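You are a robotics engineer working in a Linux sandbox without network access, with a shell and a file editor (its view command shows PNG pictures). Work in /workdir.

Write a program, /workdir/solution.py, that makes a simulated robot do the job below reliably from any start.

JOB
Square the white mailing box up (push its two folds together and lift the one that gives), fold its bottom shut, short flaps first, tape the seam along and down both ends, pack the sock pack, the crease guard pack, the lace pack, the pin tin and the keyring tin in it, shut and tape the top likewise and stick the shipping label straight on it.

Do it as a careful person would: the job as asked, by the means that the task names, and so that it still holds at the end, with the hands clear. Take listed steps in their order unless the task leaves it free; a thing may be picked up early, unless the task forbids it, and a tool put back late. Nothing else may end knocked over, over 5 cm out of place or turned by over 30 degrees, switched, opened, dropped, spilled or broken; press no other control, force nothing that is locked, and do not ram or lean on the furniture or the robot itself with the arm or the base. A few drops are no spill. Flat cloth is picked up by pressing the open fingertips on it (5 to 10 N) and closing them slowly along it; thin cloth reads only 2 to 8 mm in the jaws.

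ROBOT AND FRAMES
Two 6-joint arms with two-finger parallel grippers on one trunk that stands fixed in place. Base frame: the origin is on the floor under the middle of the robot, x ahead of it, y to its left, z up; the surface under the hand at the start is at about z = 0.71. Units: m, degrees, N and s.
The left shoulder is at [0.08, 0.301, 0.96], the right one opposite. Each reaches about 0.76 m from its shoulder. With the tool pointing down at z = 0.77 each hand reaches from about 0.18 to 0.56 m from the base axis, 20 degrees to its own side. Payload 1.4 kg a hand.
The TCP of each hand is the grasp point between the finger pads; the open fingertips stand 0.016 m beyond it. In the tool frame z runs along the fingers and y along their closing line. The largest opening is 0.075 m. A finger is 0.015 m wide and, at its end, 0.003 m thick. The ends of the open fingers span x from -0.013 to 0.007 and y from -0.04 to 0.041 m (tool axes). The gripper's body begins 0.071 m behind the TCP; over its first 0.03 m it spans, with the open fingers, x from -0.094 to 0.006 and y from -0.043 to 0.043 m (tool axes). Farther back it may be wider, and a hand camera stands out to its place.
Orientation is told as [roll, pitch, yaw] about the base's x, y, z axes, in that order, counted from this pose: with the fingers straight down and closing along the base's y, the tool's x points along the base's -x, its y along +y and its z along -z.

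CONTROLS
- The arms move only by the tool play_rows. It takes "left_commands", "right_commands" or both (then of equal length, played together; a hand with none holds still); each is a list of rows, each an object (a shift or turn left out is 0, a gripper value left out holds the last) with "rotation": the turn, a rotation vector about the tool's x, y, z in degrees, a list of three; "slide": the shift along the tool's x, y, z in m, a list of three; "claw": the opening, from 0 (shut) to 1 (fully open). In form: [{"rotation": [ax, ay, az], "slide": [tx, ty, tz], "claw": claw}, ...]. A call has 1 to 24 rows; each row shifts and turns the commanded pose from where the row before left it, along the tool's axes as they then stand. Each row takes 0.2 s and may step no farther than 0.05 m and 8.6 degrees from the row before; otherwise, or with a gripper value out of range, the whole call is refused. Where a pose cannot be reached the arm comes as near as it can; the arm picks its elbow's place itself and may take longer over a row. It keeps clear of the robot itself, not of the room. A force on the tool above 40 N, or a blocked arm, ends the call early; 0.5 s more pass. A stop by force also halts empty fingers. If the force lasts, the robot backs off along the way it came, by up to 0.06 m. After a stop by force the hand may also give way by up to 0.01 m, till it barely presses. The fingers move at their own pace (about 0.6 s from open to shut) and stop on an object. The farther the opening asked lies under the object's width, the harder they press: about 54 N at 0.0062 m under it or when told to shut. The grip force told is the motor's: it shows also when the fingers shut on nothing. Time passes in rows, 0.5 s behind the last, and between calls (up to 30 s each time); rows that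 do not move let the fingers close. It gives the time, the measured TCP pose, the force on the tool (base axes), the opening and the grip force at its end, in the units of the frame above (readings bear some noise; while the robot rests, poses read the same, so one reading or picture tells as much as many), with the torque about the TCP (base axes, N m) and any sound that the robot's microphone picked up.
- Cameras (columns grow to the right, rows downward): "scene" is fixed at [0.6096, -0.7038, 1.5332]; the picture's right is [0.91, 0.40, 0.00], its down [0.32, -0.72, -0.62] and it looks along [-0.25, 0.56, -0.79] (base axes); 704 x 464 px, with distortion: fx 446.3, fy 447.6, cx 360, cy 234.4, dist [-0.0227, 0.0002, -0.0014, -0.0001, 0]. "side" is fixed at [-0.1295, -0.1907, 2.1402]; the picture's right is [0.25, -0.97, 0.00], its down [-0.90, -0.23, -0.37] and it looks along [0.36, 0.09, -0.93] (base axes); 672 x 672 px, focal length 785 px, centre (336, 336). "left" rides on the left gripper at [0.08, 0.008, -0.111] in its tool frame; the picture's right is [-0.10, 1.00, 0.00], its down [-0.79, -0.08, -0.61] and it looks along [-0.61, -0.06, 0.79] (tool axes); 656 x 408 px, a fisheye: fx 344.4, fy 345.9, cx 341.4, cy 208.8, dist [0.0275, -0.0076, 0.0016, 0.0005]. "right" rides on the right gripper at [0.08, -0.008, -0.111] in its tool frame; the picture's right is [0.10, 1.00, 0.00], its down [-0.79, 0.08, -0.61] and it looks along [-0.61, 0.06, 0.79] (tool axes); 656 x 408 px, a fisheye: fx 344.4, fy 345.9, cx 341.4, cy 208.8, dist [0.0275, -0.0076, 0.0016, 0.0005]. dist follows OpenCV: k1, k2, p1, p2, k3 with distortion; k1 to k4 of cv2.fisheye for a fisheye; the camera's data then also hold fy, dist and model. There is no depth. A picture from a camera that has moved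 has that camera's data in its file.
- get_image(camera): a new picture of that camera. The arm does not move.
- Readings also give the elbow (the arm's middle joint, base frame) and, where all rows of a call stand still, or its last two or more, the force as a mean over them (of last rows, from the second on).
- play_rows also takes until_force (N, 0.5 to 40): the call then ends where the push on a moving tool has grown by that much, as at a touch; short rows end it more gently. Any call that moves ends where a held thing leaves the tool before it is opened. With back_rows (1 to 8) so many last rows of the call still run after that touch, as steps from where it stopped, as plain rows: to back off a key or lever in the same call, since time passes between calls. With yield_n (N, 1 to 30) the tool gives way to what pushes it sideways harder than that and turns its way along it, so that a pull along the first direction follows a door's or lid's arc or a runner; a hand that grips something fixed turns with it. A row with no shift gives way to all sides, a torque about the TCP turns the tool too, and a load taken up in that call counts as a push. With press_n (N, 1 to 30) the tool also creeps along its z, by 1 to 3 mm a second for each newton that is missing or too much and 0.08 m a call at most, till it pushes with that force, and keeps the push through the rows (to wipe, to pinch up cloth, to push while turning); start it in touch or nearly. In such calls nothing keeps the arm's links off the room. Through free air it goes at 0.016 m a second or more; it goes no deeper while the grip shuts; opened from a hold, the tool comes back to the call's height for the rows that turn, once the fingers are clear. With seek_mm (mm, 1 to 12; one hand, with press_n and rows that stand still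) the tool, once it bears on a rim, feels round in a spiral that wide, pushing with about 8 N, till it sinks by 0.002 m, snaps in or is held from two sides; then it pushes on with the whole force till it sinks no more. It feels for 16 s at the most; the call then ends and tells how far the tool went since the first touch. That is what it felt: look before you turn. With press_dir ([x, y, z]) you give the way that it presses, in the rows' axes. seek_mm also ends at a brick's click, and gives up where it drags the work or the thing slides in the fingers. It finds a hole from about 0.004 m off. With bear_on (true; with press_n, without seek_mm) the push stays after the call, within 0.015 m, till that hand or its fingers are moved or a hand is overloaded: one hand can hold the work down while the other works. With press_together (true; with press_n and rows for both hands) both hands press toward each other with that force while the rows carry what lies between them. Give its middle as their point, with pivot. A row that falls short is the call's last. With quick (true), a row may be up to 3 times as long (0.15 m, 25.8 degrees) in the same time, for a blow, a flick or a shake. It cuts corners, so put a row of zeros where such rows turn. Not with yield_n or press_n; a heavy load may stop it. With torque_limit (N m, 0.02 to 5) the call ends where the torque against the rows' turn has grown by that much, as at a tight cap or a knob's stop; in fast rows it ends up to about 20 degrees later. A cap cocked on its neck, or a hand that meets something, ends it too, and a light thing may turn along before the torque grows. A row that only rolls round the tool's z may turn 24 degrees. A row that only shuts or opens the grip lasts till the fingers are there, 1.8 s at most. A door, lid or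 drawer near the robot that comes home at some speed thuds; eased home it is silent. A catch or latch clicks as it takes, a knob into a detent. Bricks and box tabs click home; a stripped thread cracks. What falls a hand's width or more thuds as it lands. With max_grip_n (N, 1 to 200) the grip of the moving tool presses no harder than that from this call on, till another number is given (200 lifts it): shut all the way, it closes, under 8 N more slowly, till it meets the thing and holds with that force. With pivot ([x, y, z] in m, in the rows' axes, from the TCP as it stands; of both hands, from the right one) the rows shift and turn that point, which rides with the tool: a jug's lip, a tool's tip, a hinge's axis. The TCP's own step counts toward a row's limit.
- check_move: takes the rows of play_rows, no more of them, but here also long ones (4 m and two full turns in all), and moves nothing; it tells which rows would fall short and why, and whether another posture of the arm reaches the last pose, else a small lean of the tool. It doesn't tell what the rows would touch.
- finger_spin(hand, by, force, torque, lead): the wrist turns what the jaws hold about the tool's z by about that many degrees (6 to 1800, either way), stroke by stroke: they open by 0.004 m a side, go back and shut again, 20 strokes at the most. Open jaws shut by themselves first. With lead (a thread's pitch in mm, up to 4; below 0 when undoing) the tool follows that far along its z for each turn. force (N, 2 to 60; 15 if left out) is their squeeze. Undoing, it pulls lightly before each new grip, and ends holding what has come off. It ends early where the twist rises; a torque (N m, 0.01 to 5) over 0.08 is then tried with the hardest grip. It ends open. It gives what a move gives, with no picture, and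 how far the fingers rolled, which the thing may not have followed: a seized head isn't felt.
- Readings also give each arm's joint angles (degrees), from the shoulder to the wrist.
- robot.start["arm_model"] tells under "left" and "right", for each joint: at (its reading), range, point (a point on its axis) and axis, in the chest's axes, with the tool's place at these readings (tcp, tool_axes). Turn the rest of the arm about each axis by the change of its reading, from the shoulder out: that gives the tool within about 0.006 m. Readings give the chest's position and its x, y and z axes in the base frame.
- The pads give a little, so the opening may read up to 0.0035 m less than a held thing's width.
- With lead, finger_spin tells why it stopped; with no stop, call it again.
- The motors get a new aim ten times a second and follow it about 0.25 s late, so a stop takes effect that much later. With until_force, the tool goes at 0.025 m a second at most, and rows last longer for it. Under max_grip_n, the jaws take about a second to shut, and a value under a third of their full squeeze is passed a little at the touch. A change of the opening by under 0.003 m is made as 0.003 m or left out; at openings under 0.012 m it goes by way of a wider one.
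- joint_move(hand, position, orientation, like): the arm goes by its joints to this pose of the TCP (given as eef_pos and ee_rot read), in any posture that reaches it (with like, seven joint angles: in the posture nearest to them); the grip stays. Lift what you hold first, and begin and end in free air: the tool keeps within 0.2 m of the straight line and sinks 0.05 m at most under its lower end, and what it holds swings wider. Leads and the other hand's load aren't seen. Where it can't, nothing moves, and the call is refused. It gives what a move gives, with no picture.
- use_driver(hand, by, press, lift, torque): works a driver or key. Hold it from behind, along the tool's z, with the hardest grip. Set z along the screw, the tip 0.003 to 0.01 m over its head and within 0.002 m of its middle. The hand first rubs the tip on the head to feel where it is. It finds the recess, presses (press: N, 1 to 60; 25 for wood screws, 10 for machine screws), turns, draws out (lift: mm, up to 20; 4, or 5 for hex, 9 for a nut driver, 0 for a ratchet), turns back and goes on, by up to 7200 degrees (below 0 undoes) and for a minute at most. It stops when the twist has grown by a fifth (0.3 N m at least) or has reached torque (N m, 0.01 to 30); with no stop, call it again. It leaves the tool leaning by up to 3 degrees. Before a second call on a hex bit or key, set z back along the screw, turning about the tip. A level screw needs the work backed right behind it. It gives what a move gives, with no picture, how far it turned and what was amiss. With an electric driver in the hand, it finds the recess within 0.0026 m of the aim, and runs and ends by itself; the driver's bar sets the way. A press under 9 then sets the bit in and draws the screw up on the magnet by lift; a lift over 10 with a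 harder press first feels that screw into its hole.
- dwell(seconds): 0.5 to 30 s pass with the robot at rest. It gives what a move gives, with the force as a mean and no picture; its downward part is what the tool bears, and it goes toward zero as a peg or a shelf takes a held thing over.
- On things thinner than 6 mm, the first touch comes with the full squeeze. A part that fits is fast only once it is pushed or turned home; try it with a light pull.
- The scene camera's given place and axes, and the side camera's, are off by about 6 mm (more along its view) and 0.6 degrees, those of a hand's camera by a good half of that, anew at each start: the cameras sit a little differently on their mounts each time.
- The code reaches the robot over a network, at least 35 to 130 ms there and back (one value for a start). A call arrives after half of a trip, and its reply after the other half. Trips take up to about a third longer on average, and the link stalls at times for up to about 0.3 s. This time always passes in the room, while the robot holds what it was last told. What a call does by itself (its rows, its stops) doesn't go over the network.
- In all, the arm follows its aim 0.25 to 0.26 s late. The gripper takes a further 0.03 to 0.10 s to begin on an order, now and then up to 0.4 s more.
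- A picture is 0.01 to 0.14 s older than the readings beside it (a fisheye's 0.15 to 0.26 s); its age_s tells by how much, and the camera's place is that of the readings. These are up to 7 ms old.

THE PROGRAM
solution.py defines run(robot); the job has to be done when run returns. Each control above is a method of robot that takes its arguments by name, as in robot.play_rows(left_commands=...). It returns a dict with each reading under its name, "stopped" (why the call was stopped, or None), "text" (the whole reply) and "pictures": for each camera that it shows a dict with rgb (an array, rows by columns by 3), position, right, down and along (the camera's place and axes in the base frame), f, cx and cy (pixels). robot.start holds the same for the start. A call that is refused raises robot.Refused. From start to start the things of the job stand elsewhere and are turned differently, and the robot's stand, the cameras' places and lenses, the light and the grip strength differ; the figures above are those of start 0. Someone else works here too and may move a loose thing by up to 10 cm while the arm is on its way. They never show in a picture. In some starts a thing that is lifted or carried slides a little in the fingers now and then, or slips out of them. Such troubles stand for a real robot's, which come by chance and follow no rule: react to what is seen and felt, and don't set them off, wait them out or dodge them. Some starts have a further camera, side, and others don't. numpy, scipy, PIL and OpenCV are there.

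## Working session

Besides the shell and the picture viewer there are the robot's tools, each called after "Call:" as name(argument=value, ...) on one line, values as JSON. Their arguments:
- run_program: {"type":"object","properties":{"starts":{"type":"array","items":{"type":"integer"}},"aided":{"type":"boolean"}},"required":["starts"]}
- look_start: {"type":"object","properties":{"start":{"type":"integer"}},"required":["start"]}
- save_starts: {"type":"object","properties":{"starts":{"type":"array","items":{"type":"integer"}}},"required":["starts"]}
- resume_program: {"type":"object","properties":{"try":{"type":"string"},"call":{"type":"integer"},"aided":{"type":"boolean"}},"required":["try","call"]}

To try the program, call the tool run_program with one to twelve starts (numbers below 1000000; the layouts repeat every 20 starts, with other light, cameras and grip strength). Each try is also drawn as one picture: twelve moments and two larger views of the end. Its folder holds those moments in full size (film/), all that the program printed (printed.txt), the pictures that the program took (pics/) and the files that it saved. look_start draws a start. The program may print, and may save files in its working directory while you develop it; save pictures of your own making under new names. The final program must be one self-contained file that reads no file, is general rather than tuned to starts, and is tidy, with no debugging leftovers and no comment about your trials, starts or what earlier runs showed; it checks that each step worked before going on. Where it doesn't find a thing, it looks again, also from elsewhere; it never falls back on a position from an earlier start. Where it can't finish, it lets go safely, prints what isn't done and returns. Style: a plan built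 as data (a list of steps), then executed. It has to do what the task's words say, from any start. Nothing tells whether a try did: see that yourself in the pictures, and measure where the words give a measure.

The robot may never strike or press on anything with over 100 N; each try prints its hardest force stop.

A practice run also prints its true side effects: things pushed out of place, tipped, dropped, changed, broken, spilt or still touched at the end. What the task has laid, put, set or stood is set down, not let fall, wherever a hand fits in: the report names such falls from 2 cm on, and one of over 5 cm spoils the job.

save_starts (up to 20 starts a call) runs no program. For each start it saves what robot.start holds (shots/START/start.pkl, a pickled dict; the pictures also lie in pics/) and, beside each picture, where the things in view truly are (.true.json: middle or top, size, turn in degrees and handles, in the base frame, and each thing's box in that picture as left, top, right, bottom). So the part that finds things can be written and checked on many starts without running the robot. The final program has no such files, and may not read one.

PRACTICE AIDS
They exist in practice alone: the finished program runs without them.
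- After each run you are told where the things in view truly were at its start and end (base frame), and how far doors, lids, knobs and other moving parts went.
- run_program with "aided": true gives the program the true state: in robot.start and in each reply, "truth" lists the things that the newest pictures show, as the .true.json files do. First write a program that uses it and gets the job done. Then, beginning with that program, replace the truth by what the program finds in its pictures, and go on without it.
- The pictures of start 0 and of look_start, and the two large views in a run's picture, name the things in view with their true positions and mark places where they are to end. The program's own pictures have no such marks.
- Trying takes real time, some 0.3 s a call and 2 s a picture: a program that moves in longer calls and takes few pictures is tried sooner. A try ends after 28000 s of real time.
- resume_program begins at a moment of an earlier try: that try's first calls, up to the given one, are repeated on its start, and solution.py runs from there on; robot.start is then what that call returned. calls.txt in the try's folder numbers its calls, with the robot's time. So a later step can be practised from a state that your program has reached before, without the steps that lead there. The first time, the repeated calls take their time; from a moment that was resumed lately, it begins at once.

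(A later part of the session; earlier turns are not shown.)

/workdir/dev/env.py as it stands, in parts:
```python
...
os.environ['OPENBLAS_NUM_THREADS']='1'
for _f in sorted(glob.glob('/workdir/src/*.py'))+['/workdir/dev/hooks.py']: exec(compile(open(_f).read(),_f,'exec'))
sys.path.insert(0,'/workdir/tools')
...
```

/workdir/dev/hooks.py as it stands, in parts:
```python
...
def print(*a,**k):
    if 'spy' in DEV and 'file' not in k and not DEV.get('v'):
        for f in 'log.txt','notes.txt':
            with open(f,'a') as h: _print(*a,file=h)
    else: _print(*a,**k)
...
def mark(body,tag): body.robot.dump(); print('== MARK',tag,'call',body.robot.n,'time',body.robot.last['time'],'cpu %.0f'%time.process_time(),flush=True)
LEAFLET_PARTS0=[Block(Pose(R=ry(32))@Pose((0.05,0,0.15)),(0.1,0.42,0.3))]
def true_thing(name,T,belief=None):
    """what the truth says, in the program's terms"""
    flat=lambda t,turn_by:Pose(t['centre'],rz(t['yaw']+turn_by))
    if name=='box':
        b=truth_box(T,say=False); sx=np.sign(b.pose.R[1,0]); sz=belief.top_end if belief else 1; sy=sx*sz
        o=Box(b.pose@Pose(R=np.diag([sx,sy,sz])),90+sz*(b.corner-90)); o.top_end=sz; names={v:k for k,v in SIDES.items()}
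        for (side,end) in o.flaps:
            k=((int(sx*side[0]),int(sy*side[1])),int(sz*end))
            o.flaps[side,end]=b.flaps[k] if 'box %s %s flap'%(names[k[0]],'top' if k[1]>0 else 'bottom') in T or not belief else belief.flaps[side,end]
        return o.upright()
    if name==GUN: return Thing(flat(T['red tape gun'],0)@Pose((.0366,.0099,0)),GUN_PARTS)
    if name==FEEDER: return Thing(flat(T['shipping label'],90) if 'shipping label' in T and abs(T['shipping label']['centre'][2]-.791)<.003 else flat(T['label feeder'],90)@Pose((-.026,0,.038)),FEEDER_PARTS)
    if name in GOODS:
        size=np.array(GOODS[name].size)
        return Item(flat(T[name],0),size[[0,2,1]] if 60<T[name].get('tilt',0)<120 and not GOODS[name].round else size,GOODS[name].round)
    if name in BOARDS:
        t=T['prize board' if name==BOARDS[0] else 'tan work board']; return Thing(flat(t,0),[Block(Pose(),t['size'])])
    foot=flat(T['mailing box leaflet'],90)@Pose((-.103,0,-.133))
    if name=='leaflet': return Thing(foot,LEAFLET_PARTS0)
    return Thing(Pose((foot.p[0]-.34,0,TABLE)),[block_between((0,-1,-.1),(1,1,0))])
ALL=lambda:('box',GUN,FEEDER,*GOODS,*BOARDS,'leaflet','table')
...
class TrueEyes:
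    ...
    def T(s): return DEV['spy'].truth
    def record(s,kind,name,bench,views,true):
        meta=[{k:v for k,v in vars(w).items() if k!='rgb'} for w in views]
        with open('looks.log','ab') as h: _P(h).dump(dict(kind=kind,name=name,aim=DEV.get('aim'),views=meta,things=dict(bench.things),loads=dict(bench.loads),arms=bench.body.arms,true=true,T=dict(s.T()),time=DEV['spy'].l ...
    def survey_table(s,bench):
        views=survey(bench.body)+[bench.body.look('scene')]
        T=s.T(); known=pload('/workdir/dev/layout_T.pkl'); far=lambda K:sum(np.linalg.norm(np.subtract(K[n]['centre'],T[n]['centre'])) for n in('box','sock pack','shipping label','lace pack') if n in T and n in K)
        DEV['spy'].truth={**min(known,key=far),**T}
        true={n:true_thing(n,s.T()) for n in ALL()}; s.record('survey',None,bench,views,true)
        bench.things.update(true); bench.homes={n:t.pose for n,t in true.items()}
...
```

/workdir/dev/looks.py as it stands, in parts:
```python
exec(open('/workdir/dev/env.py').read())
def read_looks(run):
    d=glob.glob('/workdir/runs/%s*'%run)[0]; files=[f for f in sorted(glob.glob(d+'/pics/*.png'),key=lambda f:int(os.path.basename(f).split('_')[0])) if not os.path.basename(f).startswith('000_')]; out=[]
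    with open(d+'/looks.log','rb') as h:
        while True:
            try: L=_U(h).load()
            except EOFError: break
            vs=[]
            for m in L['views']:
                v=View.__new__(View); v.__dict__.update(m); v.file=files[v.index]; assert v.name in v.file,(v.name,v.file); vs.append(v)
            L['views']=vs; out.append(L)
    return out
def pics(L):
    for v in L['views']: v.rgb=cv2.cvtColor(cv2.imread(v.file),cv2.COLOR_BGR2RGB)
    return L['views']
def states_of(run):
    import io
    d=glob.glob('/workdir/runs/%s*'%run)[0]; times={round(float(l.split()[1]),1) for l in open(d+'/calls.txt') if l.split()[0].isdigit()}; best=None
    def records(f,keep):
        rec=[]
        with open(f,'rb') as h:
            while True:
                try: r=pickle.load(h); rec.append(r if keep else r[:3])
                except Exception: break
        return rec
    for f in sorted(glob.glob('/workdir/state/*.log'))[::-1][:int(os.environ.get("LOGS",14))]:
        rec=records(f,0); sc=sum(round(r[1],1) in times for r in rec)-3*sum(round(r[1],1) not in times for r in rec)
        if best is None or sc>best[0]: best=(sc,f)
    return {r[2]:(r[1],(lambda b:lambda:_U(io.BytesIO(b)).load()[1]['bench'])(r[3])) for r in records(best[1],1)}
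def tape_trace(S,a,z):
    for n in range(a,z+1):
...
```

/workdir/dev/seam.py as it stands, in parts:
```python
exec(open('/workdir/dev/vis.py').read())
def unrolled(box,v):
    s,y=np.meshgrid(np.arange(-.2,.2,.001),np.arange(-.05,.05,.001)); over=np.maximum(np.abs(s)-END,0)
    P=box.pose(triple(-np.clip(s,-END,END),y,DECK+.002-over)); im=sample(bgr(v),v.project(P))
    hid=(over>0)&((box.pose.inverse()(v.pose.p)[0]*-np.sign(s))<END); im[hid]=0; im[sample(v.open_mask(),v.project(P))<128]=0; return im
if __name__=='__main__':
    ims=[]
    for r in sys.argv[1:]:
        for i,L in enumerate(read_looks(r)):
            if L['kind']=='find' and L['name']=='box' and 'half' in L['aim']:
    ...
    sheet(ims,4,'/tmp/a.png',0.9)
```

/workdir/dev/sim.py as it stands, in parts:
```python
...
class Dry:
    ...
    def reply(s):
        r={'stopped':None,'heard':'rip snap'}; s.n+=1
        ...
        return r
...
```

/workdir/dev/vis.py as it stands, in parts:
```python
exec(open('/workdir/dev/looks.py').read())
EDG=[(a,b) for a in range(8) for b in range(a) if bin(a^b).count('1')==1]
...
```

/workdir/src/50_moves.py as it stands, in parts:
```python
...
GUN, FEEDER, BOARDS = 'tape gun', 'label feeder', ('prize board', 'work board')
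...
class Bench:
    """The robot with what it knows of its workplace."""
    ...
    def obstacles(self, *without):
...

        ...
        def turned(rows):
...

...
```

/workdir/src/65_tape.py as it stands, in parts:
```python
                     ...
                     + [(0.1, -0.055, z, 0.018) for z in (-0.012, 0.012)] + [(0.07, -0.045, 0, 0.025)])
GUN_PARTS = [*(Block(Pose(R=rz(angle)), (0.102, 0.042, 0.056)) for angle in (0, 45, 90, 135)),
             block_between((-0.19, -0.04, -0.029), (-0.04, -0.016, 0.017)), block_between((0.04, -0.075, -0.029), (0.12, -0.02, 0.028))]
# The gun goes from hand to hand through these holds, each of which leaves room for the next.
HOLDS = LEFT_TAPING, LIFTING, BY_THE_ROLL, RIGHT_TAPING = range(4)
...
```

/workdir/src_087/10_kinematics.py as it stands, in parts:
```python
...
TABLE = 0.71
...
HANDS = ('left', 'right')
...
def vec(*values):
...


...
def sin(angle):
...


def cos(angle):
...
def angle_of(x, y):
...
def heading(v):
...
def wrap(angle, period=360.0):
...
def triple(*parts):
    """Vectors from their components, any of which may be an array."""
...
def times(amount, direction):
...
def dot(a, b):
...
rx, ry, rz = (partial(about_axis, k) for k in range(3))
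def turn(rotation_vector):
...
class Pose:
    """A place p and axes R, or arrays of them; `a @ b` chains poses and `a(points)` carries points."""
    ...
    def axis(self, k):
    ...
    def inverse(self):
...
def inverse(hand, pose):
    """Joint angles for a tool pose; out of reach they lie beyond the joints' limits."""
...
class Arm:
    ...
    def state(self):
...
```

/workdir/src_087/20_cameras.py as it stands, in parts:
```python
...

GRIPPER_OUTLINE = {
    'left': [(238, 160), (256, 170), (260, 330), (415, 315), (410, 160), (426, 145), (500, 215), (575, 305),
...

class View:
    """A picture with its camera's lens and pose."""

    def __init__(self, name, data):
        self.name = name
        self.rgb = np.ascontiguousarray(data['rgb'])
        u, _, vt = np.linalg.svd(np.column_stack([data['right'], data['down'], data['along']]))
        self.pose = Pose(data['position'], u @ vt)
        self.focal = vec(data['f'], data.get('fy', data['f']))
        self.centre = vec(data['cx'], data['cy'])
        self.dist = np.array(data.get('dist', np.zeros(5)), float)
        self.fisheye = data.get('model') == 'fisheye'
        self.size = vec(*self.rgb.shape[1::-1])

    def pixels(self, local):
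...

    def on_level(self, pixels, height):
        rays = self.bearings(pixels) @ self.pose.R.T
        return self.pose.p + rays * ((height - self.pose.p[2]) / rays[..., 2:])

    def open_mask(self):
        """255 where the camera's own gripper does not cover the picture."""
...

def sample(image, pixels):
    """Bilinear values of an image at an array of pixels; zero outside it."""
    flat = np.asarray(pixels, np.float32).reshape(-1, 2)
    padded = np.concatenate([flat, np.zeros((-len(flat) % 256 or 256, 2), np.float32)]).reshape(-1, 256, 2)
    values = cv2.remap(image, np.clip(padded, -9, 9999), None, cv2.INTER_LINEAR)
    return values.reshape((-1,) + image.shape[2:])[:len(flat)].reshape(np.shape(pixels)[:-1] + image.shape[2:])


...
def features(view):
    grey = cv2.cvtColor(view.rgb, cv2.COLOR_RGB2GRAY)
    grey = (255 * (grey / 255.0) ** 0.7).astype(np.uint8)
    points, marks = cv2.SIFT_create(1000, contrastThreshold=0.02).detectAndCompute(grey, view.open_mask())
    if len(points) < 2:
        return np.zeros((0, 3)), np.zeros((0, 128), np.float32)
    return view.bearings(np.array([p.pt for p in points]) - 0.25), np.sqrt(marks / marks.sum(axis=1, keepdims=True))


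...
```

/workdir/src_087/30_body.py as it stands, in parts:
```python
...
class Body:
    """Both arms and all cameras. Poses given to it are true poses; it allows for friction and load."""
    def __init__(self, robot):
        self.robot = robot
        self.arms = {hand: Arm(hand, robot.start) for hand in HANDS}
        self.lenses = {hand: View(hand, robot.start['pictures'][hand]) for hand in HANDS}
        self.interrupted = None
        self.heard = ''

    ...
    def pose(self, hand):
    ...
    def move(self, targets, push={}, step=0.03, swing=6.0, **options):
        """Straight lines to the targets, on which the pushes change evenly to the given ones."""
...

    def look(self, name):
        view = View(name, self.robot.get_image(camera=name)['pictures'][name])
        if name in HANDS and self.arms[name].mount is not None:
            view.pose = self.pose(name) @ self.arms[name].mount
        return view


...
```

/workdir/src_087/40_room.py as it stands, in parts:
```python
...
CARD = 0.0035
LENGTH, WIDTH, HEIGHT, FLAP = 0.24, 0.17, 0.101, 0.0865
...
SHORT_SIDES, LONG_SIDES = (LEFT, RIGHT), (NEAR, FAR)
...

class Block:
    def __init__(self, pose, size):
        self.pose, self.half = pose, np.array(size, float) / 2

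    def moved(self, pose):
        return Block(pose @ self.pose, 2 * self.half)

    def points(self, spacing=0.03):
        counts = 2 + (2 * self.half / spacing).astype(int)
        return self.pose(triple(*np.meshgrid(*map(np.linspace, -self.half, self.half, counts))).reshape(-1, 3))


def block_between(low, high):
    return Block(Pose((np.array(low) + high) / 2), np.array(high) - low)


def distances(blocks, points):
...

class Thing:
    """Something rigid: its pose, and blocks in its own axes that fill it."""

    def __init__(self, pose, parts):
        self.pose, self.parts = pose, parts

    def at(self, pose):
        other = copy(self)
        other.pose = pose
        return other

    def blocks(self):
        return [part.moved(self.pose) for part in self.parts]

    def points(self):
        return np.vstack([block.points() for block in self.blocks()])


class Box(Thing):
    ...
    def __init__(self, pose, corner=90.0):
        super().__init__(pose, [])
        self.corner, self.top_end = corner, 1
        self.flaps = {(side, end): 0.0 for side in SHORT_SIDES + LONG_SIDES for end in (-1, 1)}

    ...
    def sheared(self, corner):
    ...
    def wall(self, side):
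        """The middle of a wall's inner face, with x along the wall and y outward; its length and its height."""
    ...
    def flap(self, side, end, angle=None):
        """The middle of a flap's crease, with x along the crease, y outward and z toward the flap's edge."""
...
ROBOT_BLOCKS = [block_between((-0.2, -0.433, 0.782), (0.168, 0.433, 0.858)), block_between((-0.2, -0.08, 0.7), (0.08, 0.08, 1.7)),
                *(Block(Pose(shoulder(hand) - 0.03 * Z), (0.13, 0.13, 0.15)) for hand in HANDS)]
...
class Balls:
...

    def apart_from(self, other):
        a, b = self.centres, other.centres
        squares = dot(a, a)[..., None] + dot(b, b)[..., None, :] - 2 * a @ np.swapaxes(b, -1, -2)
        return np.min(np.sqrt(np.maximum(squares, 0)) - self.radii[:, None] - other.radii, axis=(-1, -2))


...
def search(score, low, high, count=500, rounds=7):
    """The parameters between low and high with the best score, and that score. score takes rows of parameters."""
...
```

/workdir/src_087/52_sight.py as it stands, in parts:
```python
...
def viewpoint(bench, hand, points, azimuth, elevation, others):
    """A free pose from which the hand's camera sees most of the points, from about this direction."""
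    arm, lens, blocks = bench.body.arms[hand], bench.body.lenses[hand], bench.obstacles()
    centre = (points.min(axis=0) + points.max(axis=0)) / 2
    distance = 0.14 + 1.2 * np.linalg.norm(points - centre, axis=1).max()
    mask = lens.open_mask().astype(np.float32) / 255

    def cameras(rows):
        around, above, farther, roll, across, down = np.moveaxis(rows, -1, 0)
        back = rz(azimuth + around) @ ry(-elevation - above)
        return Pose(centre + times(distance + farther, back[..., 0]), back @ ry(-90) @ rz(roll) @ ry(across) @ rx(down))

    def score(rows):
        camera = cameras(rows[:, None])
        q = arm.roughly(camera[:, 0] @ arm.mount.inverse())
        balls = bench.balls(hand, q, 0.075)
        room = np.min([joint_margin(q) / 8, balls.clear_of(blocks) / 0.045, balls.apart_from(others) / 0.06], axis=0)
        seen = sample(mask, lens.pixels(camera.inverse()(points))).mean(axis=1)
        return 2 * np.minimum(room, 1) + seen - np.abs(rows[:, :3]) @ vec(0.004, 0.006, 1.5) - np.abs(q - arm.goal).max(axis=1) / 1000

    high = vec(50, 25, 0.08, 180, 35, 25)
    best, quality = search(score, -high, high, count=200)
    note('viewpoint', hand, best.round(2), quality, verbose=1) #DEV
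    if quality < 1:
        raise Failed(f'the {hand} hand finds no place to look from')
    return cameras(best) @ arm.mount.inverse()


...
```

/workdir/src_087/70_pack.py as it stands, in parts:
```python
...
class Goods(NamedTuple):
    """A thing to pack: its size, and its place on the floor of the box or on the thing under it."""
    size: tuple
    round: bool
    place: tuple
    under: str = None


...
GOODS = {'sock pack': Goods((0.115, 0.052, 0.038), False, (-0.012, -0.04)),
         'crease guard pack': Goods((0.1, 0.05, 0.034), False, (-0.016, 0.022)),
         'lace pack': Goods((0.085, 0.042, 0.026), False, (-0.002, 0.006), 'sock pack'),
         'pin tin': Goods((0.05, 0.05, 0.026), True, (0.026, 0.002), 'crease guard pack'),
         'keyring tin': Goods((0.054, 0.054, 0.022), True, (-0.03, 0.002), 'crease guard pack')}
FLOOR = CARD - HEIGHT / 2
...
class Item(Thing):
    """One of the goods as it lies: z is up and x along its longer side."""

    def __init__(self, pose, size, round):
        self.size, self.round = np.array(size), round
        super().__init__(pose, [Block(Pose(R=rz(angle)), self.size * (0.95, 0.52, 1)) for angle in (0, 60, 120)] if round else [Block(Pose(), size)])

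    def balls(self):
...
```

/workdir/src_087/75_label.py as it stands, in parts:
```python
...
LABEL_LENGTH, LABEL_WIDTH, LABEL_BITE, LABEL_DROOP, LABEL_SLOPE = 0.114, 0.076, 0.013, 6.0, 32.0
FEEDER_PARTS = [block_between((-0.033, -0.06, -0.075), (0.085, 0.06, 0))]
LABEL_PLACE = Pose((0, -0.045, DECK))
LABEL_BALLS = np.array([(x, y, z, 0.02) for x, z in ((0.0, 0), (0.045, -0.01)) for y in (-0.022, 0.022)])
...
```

View /tmp/a.png

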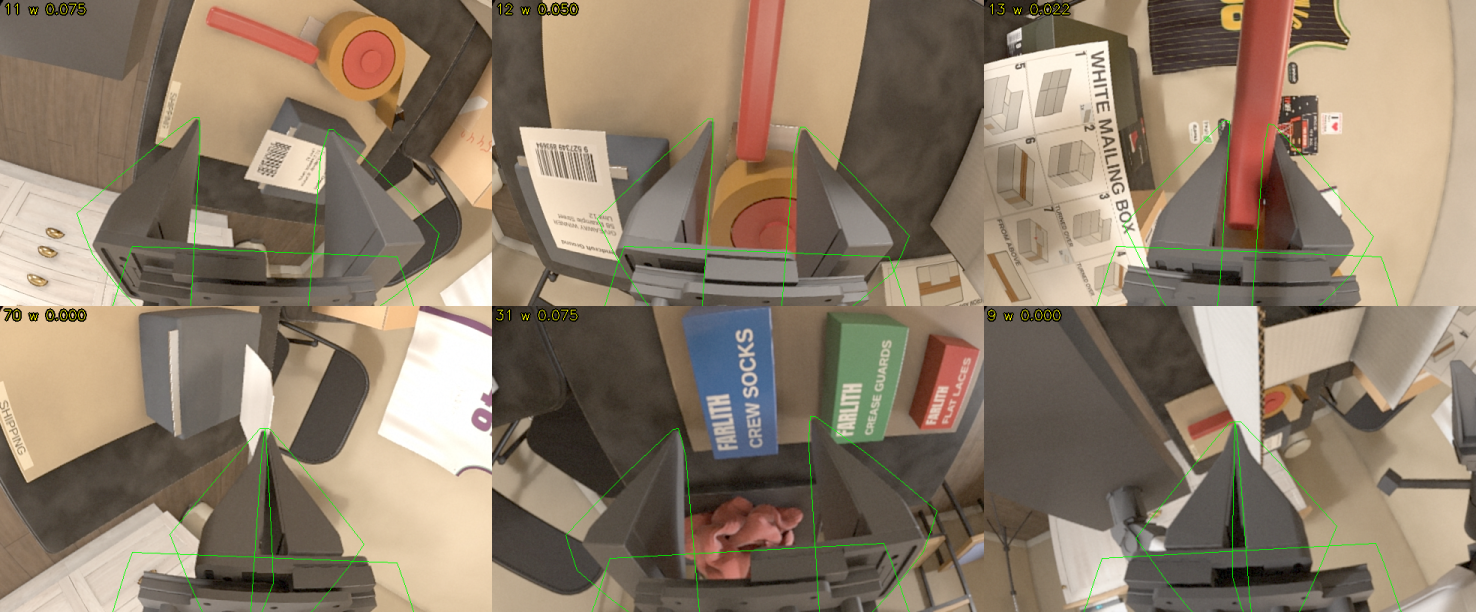

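```bash
cd /workdir; python3 - <<'E'
def sub(f,a,b):
    s=open(f).read(); assert s.count(a)==1,(f,a,s.count(a)); open(f,'w').write(s.replace(a,b))
f='src/20_cameras.py'
s=open(f).read(); i=s.index("GRIPPER_OUTLINE = {"); j=s.index("class View:")
s=s[:i]+"""FINGER_CORNERS = np.array([(0.007, 0.001, 0.017), (-0.013, 0, 0.017), (0.007, 0, -0.066), (0.007, 0.029, -0.062), (-0.094, 0, -0.071), (-0.094, 0.03, -0.071)])
PALM_CORNERS = np.array([(x, y, z) for x in (-0.09, 0.008) for y in (-0.04, 0.04) for z in (-0.068, -0.1)])


"""+s[j:]
i=s.index("    def on_level("); j=s.index("def sample(")
s=s[:i]+'''    def mask_gripper(self, mount, width):
        finger = FINGER_CORNERS + width / 2 * Y
        for corners in finger, finger * (1, -1, 1), PALM_CORNERS:
            lines = np.linspace(corners[:, None], corners, 5).reshape(-1, 3)
            cv2.fillConvexPoly(self.free, cv2.convexHull(self.pixels(mount.inverse()(lines)).astype(np.int32)), 0)
        self.free = cv2.erode(self.free, np.ones((7, 7)))


'''+s[j:]
s=s.replace("        self.size = vec(*self.rgb.shape[1::-1])\n","        self.free = np.ones(self.rgb.shape[:2], np.float32)\n")
s=s.replace("view.open_mask())","view.free.astype(np.uint8))")
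s=s.replace('''"""A picture with its camera's lens and pose."""''','''"""A picture with its camera's lens and pose; `free` is 0 where the camera's own gripper covers it."""''')
open(f,'w').write(s)
f='src/30_body.py'
sub(f,"""        self.lenses = {hand: View(hand, robot.start['pictures'][hand]) for hand in HANDS}
""","""        self.lenses = {hand: self.view(hand, robot.start) for hand in HANDS}
""")
sub(f,"""    def look(self, name):
        view = View(name, self.robot.get_image(camera=name)['pictures'][name])
        if name in HANDS and self.arms[name].mount is not None:
            view.pose = self.pose(name) @ self.arms[name].mount
        return view
""","""    def view(self, name, reply):
        view = View(name, reply['pictures'][name])
        if name in HANDS:
            arm = self.arms[name]
            view.mask_gripper(arm.mount or arm.reading.inverse() @ view.pose, arm.width)
            view.pose = arm.pose @ arm.mount if arm.mount else view.pose
        return view

    def look(self, name):
        return self.view(name, self.robot.get_image(camera=name))
""")
f='src/52_sight.py'
sub(f,"    mask = lens.open_mask().astype(np.float32) / 255\n","")
sub(f,"sample(mask, lens","sample(lens.free, lens")
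f='src/40_room.py'
sub(f,"""class Block:
""","""def pieces(*corners):
    \"\"\"A line through these corners, cut into short pieces, each with its two ends.\"\"\"
    stops = [np.linspace(a, b, 2 + int(np.linalg.norm(np.subtract(b, a)) / 0.009)) for a, b in zip(corners, corners[1:])]
    return np.vstack([np.stack([line[:-1], line[1:]], axis=1) for line in stops])


def ring(radius, z):
    angles = np.linspace(0, 360, 25)
    return triple(radius * cos(angles), radius * sin(angles), z)


def patch(length, width, count=5):
    \"\"\"Points spread over a rectangle round the origin.\"\"\"
    shares = (np.arange(count) + 0.5) / count - 0.5
    return triple(length * shares[:, None], width * shares, 0).reshape(-1, 3)


def outline(length, width):
    return pieces(*triple(vec(1, 1, -1, -1, 1) * length / 2, vec(1, -1, -1, 1, 1) * width / 2, 0))


class Block:
""")
sub(f,"""        return self.pose(triple(*np.meshgrid(*map(np.linspace, -self.half, self.half, counts))).reshape(-1, 3))
""","""        return self.pose(triple(*np.meshgrid(*map(np.linspace, -self.half, self.half, counts))).reshape(-1, 3))

    def edges(self):
        faces = [outline(*2 * self.half[:2]) + end * self.half * Z for end in (-1, 1)]
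        posts = [pieces(self.half * (x, y, -1), self.half * (x, y, 1)) for x in (-1, 1) for y in (-1, 1)]
        return self.pose(np.vstack(faces + posts))
""")
sub(f,'''class Thing:
    """Something rigid: its pose, and blocks in its own axes that fill it."""

    def __init__(self, pose, parts):
        self.pose, self.parts = pose, parts
''','''def disc(radius, height):
    """Blocks that fill an upright cylinder."""
    return [Block(Pose(R=rz(angle)), (1.83 * radius, 0.76 * radius, height)) for angle in (0, 45, 90, 135)]


def hidden(blocks, eye, points):
    """Which points the blocks hide from the eye."""
    places, axes, halves = (np.array(column)[:, None] for column in zip(*((block.pose.p, block.pose.R, block.half - 0.0005) for block in blocks)))
    start, way = (eye - places) @ axes[:, 0], (points - eye) @ axes[:, 0] + 1e-12
    middle, spread = -start / way, np.abs(halves / way)
    return np.any(np.maximum((middle - spread).max(axis=-1), 0) < np.minimum((middle + spread).min(axis=-1), 0.997), axis=0)


class Thing:
    """Something rigid: its pose and, in its own axes, blocks that fill it, the edges it shows, and spots of each of its colours."""

    def __init__(self, parts, lines=(), **spots):
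        self.pose, self.parts, self.lines, self.spots = Pose(), parts, lines, spots

    def edges(self):
        return self.pose(np.vstack(self.lines))

    def paint(self):
        return {colour: self.pose(spots) for colour, spots in self.spots.items()}
''')
sub(f,"""        super().__init__(pose, [])
        self.corner, self.top_end = corner, 1
""","""        self.pose, self.corner, self.top_end = pose, corner, 1
""")
sub(f,"""        return out


ROBOT_BLOCKS""","""        return out

    def edges(self):
        lines = []
        for side in SHORT_SIDES + LONG_SIDES:
            frame, length, height = self.wall(side)
            flaps = {end: self.flap(side, end) for end in (-1, 1)}
            rim = pieces(*triple(vec(-1, -1, 1, 1) * length / 2, 0, vec(0, FLAP, FLAP, 0)))
            lines += [frame(pieces((x, y, -height / 2), (x, y, height / 2))) for x in (-length / 2, length / 2) for y in (0, CARD)]
            lines += [flap(rim + y * Y) for flap in flaps.values() for y in (-CARD / 2, CARD / 2)]
            lines += [flap(pieces((-length / 2, CARD / 2, 0), (length / 2, CARD / 2, 0))) for end, flap in flaps.items() if abs(self.flaps[side, end]) > 15]
        return np.vstack(lines)

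    def paint(self):
        faces = [(block.pose, patch(2 * block.half[0], 2 * block.half[2], 3)[:, [0, 2, 1]]) for block in self.blocks()]
        return {'pale': np.vstack([pose(spots + y * Y) for pose, spots in faces for y in (-CARD / 2, CARD / 2)])}


ROBOT_BLOCKS""")
sub(f,"""    def apart_from(self, other):""","""    def hide(self, eye, points):
        \"\"\"Which points the balls hide from the eye; those round the eye itself do not count.\"\"\"
        way, toward = points - eye, self.centres - eye
        nearest = times(np.clip(toward @ way.T / dot(way, way), 0, 1), way) - toward[:, None]
        return np.any((dot(nearest, nearest) < self.radii[:, None] ** 2)[np.linalg.norm(toward, axis=1) > self.radii + 0.012], axis=0)

    def apart_from(self, other):""")
f='src/65_tape.py'
s=open(f).read(); i=s.index("GUN_PARTS = "); j=s.index("# The gun goes from hand")
s=s[:i]+'''HANDLE = block_between((-0.19, -0.039, -0.016), (-0.058, -0.017, 0.016))
GUN_SHAPE = Thing([*disc(0.053, 0.048), HANDLE, block_between((-0.076, -0.045, -0.03), (0.1, -0.015, -0.027)), block_between((0.085, -0.073, -0.027), (0.117, -0.035, 0.025))],
                  [HANDLE.edges(), *(pieces(*ring(radius, z)) for radius in (0.037, 0.053) for z in (-0.024, 0.024))],
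                  red=np.vstack([ring(0.024, -0.024)[::2], ring(0.024, 0.024)[::2], *(HANDLE.pose(patch(0.13, 0.014, 4) + z * Z) for z in (-0.016, 0.016))]),
                  orange=np.vstack([ring(0.045, z) for z in (-0.024, 0.024)]))
'''+s[j:]
open(f,'w').write(s)
f='src/75_label.py'
sub(f,"FEEDER_PARTS = [block_between((-0.033, -0.06, -0.075), (0.085, 0.06, 0))]\n","""FEEDER_BODY = block_between((-0.033, -0.06, -0.075), (0.085, 0.06, 0))
FEEDER_SHAPE = Thing([FEEDER_BODY], [FEEDER_BODY.edges(), outline(LABEL_LENGTH, LABEL_WIDTH)], pale=patch(LABEL_LENGTH, LABEL_WIDTH, 6))
""")
f='src/70_pack.py'
sub(f,'''    """A thing to pack: its size, and its place on the floor of the box or on the thing under it."""
    size: tuple
''','''    """A thing to pack, and its place on the floor of the box or on the thing under it."""
    colour: str
    size: tuple
''')
s=open(f).read()
for n,c in (('sock pack','blue'),('crease guard pack','green'),('lace pack','red'),('pin tin','yellow'),('keyring tin','pale')): s=s.replace("'%s': Goods(("%n,"'%s': Goods('%s', ("%(n,c))
open(f,'w').write(s)
sub(f,"""    def __init__(self, pose, size, round):
        self.size, self.round = np.array(size), round
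        super().__init__(pose, [Block(Pose(R=rz(angle)), self.size * (0.95, 0.52, 1)) for angle in (0, 60, 120)] if round else [Block(Pose(), size)])
""","""    def __init__(self, goods, on_its_side=False):
        self.size, self.round = np.array(goods.size)[[0, 2, 1] if on_its_side else [0, 1, 2]], goods.round
        length, width, height = self.size
        parts = disc(width / 2, height) if goods.round else [Block(Pose(), self.size)]
        lines = [pieces(*ring(width / 2, z)) for z in (-height / 2, height / 2)] if goods.round else [parts[0].edges()]
        super().__init__(parts, lines, **{goods.colour: (ring(0.4 * width, 0) if goods.round else patch(length, width)) + height / 2 * Z})
""")
f='dev/hooks.py'
sub(f,"LEAFLET_PARTS0=[Block(Pose(R=ry(32))@Pose((0.05,0,0.15)),(0.1,0.42,0.3))]\n","")
sub(f,"Thing(flat(T['red tape gun'],0)@Pose((.0366,.0099,0)),GUN_PARTS)","GUN_SHAPE.at(flat(T['red tape gun'],0)@Pose((.0366,.0099,0)))")
sub(f,"return Thing(flat(T['shipping label'],90) if","return FEEDER_SHAPE.at(flat(T['shipping label'],90) if")
sub(f,"@Pose((-.026,0,.038)),FEEDER_PARTS)","@Pose((-.026,0,.038)))")
sub(f,"""        size=np.array(GOODS[name].size)
        return Item(flat(T[name],0),size[[0,2,1]] if 60<T[name].get('tilt',0)<120 and not GOODS[name].round else size,GOODS[name].round)
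""","""        return Item(GOODS[name],60<T[name].get('tilt',0)<120 and not GOODS[name].round).at(flat(T[name],0))
""")
sub(f,"return Thing(flat(t,0),[Block(Pose(),t['size'])])","return board(*t['size'][:2]).at(flat(t,0))")
sub(f,"return Thing(foot,LEAFLET_PARTS0)","return LEAFLET_SHAPE.at(foot)")
sub(f,"return Thing(Pose((foot.p[0]-.34,0,TABLE)),[block_between((0,-1,-.1),(1,1,0))])","return TABLE_SHAPE.at(Pose((foot.p[0]-.34,0,TABLE)))")
sub(f,"if k!='rgb'}","if k not in('rgb','free')}")
sub('dev/looks.py',"""    for v in L['views']: v.rgb=cv2.cvtColor(cv2.imread(v.file),cv2.COLOR_BGR2RGB)
""","""    for v in L['views']:
        v.rgb=cv2.cvtColor(cv2.imread(v.file),cv2.COLOR_BGR2RGB); v.free=np.ones(v.rgb.shape[:2],np.float32)
        if v.name in HANDS: v.mask_gripper(L['arms'][v.name].mount,v.state[v.name][1])
""")
s=open('dev/seam.py').read().replace("v.open_mask()","v.free*255"); open('dev/seam.py','w').write(s)
E
cat > src/51_fit.py <<'E'


# ---------------------------------------------------------------- fitting shapes to pictures

CARD_WHITE = vec(1.13, 1, 0.81)
# Hue, how far from it a colour may be, and its least saturation.
HUES = {'red': (4, 16, 0.3), 'orange': (30, 12, 0.42), 'yellow': (46, 12, 0.48), 'green': (135, 55, 0.15), 'blue': (224, 25, 0.25), 'brown': (28, 40, 0.12)}
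EDGE_BINS = 12
COARSE, MEDIUM, FINE = 6, 3, 1


class Sight:
    """A picture, as maps of how well each pixel agrees with an edge or a colour: above zero for, below zero against."""

    def __init__(self, view, arms=()):
        self.view, self.arms, self.maps = view, arms, {}
        rgb = view.rgb / CARD_WHITE
        self.rgb = (rgb / np.percentile(rgb.max(axis=2), 97)).astype(np.float32)

    def edge_maps(self, shrink):
        soft = cv2.GaussianBlur(np.sqrt(self.rgb), (0, 0), 0.5 * shrink + 0.3)[::shrink, ::shrink]
        dx, dy = (1000 * cv2.Sobel(soft, cv2.CV_32F, *order) for order in ((1, 0), (0, 1)))
        found = cv2.Canny(dx.astype(np.int16), dy.astype(np.int16), 90, 170, L2gradient=True) > 0
        direction = angle_of(np.sum(dy * dy - dx * dx, axis=2), np.sum(-2 * dx * dy, axis=2)) / 2
        maps = []
        for angle in np.arange(EDGE_BINS) * 180 / EDGE_BINS:
            others = ~(found & (np.abs(wrap(direction - angle, 180)) < 16))
            near = np.exp(-np.minimum(cv2.distanceTransform(others.astype(np.uint8), cv2.DIST_L2, 3) / 2, 4) ** 2)
            maps.append(near - 0.2 - 0.6 * cv2.blur(near, (25, 25)))
        return np.array(maps)

    def tint(self, colour):
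        hue, saturation, value = cv2.split(cv2.cvtColor(cv2.GaussianBlur(self.rgb, (0, 0), 0.8), cv2.COLOR_RGB2HSV))
        if colour == 'pale':
            return np.minimum((0.3 - saturation) / 0.1, (value - 0.26) / 0.08).clip(0, 1)
        middle, spread, least = HUES[colour]
        return np.min([(spread - np.abs(wrap(hue - middle))) / 4, (saturation - least) / 0.08, (value - 0.1) / 0.05], axis=0).clip(0, 1)

    def read(self, colour, shrink, pixels, layer=0):
        """The map of a colour, or without a colour the edge map of each layer's direction, at these pixels."""
        if (colour, shrink) not in self.maps:
            maps = cv2.GaussianBlur(self.tint(colour), (0, 0), shrink)[None, ::shrink, ::shrink] - 0.5 if colour else self.edge_maps(shrink)
            self.maps[colour, shrink] = np.pad(maps * self.view.free[::shrink, ::shrink], ((0, 0), (1, 1), (1, 1))).astype(np.float16)
        maps = self.maps[colour, shrink]
        columns, rows = ((pixels[..., k] / shrink + 1.5).clip(0, maps.shape[2 - k] - 1).astype(int) for k in (0, 1))
        return maps[layer, rows, columns].astype(np.float32)

    def shows(self, points, blocks):
        eye = self.view.pose.p
        return ~np.any([hidden(blocks, eye, points)] + [arm.hide(eye, points) for arm in self.arms], axis=0)


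class Match:
    """What some pictures ought to show of a thing among other blocks."""

    def __init__(self, sights, thing, blocks, shrink):
        self.shrink, self.parts = shrink, []
        edges, paint, blocks = thing.edges(), thing.paint(), blocks + thing.blocks()
        for sight in sights:
            lines = edges[sight.shows(edges.mean(axis=1), blocks)]
            step = 1 + len(lines) * shrink // 500
            self.parts.append((sight, None, lines[::step].reshape(-1, 3), step))
            self.parts += [(sight, colour, spots[sight.shows(spots, blocks)], 2) for colour, spots in paint.items()]

    def readings(self, moves):
        """For the thing moved in each of some ways: what its edges and spots meet, and their weights."""
        values, weights = [], []
        for sight, colour, points, weight in self.parts:
            local = sight.view.pose.inverse() @ moves
            pixels = sight.view.pixels((points @ np.swapaxes(local.R, -1, -2) + local.p[:, None]).astype(np.float32))
            if colour:
                values.append(sight.read(colour, self.shrink, pixels))
            else:
                way = pixels[:, 1::2] - pixels[:, ::2]
                layer = np.round(heading(way) * EDGE_BINS / 180).astype(int) % EDGE_BINS
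                values.append(sight.read(None, self.shrink, pixels[:, ::2] + way / 2, layer))
                weight = weight * np.minimum(np.hypot(way[..., 0], way[..., 1]) / 8, 1)
            weights.append(weight * (values[-1] != 0))
        return np.hstack(values), np.hstack(weights)

    def scores(self, moves):
        return dot(*self.readings(moves))

    def verdict(self):
        """The score of the thing where it is, and the weight of all that is in view of it."""
        values, weights = self.readings(Pose([0 * Z]))
        return np.sum(values * weights), np.sum(weights)


def fit(sights, thing, blocks, shrink, reach, frame=None, count=150):
    """The thing where the pictures show it, within `reach`: shifts along and turns about the frame's axes, and a change of the box's corner."""
    match, frame = Match(sights, thing, blocks, shrink), frame or Pose((*thing.pose.p[:2], TABLE))
    axes, corner = thing.pose.R, getattr(thing, 'corner', 90)

    def moves(rows):
        rigid = frame @ Pose(rows[:, :3], turn(rows[:, 3:6])) @ frame.inverse()
        slant = triple(cos(corner + rows[:, 6]) - cos(corner), sin(corner + rows[:, 6]) - sin(corner), 0) / sin(corner)
        return rigid, rigid @ Pose().turned(axes @ (np.eye(3) + slant[:, :, None] * Y) @ axes.T, frame.p)

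    def score(rows):
        return np.concatenate([match.scores(moves(part)[1]) for part in np.array_split(rows, 1 + len(rows) // 200)])

    best = search(score, -reach, reach, count)[0]
    rigid, whole = (move[0] for move in moves(best[None]))
    thing = thing.at(Pose(whole(thing.pose.p), rigid.R @ axes))
    return thing.sheared(corner + best[6]) if best[6] else thing
E
cat > src/54_shapes.py <<'E'


def board(length, width):
    return Thing([Block(Pose(), (length, width, 0.006))], [outline(length, width) + 0.003 * Z], brown=patch(length, width, 8) + 0.003 * Z)


SHEET = Pose(R=ry(-58)) @ Pose(0.15 * X)
LEAFLET_SHAPE = Thing([Block(SHEET @ Pose(-0.05 * Z), (0.3, 0.42, 0.1))], [SHEET(outline(0.3, 0.42))], pale=SHEET(patch(0.3, 0.42, 8)))
TABLE_SHAPE = Thing([block_between((0, -1, -0.1), (1, 1, 0))], [pieces(-0.5 * Y, 0.5 * Y)])
E
python3 - <<'E'
s=open('/workdir/src/20_cameras.py').read()
s=s.replace("""        self.focal = vec(data['f'], data.get('fy', data['f']))
        self.centre = vec(data['cx'], data['cy'])
        self.dist = np.array(data.get('dist', np.zeros(5)), float)
""","""        self.focal, self.centre = np.float32([(data['f'], data.get('fy', data['f'])), (data['cx'], data['cy'])])
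        self.dist = np.float32(data.get('dist', np.zeros(5)))
""")
open('/workdir/src/20_cameras.py','w').write(s)
s=open('/workdir/dev/looks.py').read()
s=s.replace("v.file=files[v.index];","v.focal,v.centre,v.dist=map(np.float32,(v.focal,v.centre,v.dist)); v.file=files[v.index];")
s=s.replace("            L['views']=vs; out.append(L)","""            L['views']=vs; out.append(L); L['things']={n:renew(n,t) for n,t in L['things'].items()}
            if L['kind']=='survey': L['true']={n:renew(n,t) for n,t in L['true'].items()}
            elif L['kind'] in('find','confirm') and L['true']: L['true']=renew(L['name'],L['true'])""")
s=s.replace("def read_looks(run):","""def renew(n,t):
    if n=='box': return t
    if n in GOODS: return Item(GOODS[n],abs(t.size[1]-GOODS[n].size[1])>1e-4).at(t.pose)
    if n in BOARDS: return board(*2*t.parts[0].half[:2]).at(t.pose)
    return {GUN:GUN_SHAPE,FEEDER:FEEDER_SHAPE,'leaflet':LEAFLET_SHAPE,'table':TABLE_SHAPE}[n].at(t.pose)
def bench_of(L):
    body=Body.__new__(Body); body.arms=L['arms']; b=Bench(body); b.things=dict(L['things']); b.loads=dict(L['loads']); return b
def read_looks(run):""")
open('/workdir/dev/looks.py','w').write(s)
E
cat > /tmp/c.py <<'E'
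exec(open('/workdir/dev/vis.py').read())
def err(t,T): 
    d=(t.pose.p-T.pose.p)*1000; return '%4.0f %4.0f %3.0f | %5.1f'%(*d,wrap(heading(t.pose.axis(0))-heading(T.pose.axis(0)),180))+(' c %5.1f'%(t.corner-T.corner) if isinstance(t,Box) else '')
rnd=np.random.default_rng(1)
for i,L in enumerate(read_looks(sys.argv[1])):
    if L['kind']=='find' and L['name']=='box':
        b=bench_of(L); t0=time.process_time(); S=[Sight(v,[b.balls(h) for h in HANDS]) for v in pics(L) if v.name in HANDS]; T=L['true']; bl=b.obstacles('box'); c=T.corner<170
        t=T.at(Pose(T.pose.p+(*rnd.uniform(-.07,.07,2),0),rz(rnd.uniform(-15,15))@T.pose.R)); o=''
        for shrink,reach,n in ((COARSE,vec(.11,.11,0,0,0,25,0),400),(MEDIUM,vec(.02,.02,0,0,0,6,10*c),150),(FINE,vec(.006,.006,0,0,0,2,3*c),100)):
            t=fit(S,t,bl,shrink,reach,count=n); o+=err(t,T)+' || '
        s,w=Match(S,t,bl,FINE).verdict(); s2,w2=Match(S,T,bl,FINE).verdict()
        print(i,o,'q %.2f w %.0f true %.2f'%(s/w,w,s2/w2),'%.1fs'%(time.process_time()-t0),L['aim'][:22],flush=True)
E
python3 /tmp/c.py 087_start140
```

```text
2   -2    5   0 |  -0.2 c   0.0 ||   -2   -0   0 |   0.2 c   0.0 ||   -2   -1   0 |  -0.0 c   0.0 ||  q 0.42 w 807 true 0.29 0.7s draw the flat box to t
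4   -4   -0   0 |  -0.2 c   0.0 ||   -1    1   0 |  -0.2 c   0.2 ||   -1   -0   0 |   0.3 c   0.7 ||  q 0.41 w 664 true 0.34 0.6s square the box up
6   -1    2   0 |  -0.0 c   0.0 ||   -1    0  -0 |  -0.7 c  -1.8 ||    0    1  -0 |  -0.4 c  -0.2 ||  q 0.27 w 957 true 0.25 0.7s turn the box bottom up
8   -5   -2   0 |  -1.3 c   0.0 ||   -2   -1   0 |   0.5 c  -1.5 ||   -1    1   0 |  -0.3 c  -0.4 ||  q 0.27 w 848 true 0.24 0.7s fold the short bottom 
10   -3    1  -0 |   0.3 c   0.0 ||   -2    0  -0 |   0.5 c   0.5 ||   -1   -1  -0 |   0.1 c   0.5 ||  q 0.25 w 804 true 0.23 0.6s fold the long bottom f
16   -6    5  -0 |  -0.4 c   0.0 ||   -4    1   0 |  -0.6 c  -1.1 ||   -2    4   0 |   0.6 c  -2.7 ||  q 0.19 w 588 true 0.12 0.6s tape the left half of 
22   -1    2   0 |   0.6 c   0.0 ||   -2   -1  -0 |   0.3 c  -0.6 ||   -2   -2   0 |  -0.2 c   1.3 ||  q 0.20 w 644 true 0.11 0.6s tape the right half of
28   -0   -2  -0 |   0.2 c   0.0 ||   -1    2   0 |   0.6 c   2.1 ||   -1    0   0 |  -0.4 c   0.1 ||  q 0.34 w 582 true 0.26 0.6s tip the box on its sid
30   -1    0   0 |   0.4 c   0.0 ||   -1   -0  -0 |   0.8 c  -0.8 ||   -1   -0  -0 |  -0.3 c  -0.0 ||  q 0.34 w 892 true 0.33 0.7s turn the box top up
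47   -3    1   0 |  -0.3 c   0.0 ||   -2   -0   0 |   0.2 c   0.0 ||   -1   -1   0 |   0.1 c   0.5 ||  q 0.30 w 725 true 0.27 0.6s fold the short top fla
49   -2    0  -0 |   1.3 c   0.0 ||   -1    0   0 |   0.4 c  -0.2 ||   -1   -0  -0 |   0.0 c   0.4 ||  q 0.30 w 688 true 0.28 0.6s tuck the far flap over
51    1    5   0 |  -0.1 c   0.0 ||   -1   -0  -0 |  -0.2 c   1.9 ||   -1   -0  -0 |   0.2 c   0.8 ||  q 0.30 w 640 true 0.23 0.6s fold the long top flap
57   -3   -2   0 |  -0.6 c   0.0 ||   -2    2   0 |   0.5 c   0.0 ||   -3    1   0 |   0.9 c   1.7 ||  q 0.16 w 508 true 0.11 0.6s tape the left half of 
63   -9   -1   0 |   0.0 c   0.0 ||   -4    1  -0 |   0.5 c   2.9 ||   -3   -1  -0 |   0.2 c   2.8 ||  q 0.16 w 483 true 0.01 0.6s tape the right half of
72    2    2   0 |  -0.6 c   0.0 ||   -2   -3   0 |   0.2 c   0.1 ||   -2   -2   0 |  -0.1 c   1.2 ||  q 0.21 w 568 true 0.11 0.6s stick the label on
```

```bash
cd /workdir; ls; wc -l src/*.py dev/hooks.py; df -h . | tail -1
```

```text
dev
pics
runs
shots
solution.py
src
src_085
src_087
src_v1
src_v2
start0
state
tools
view
   285 src/10_kinematics.py
   206 src/20_cameras.py
   215 src/30_body.py
   245 src/40_room.py
   171 src/50_moves.py
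   106 src/51_fit.py
    46 src/52_sight.py
     9 src/53_find.py
     9 src/54_shapes.py
   213 src/55_square.py
   153 src/60_box.py
   152 src/62_flaps.py
   197 src/65_tape.py
   151 src/70_pack.py
    76 src/75_label.py
   110 src/90_plan.py
   194 dev/hooks.py
  2538 total
/dev/vda        252G   13G   70G  15% /
```

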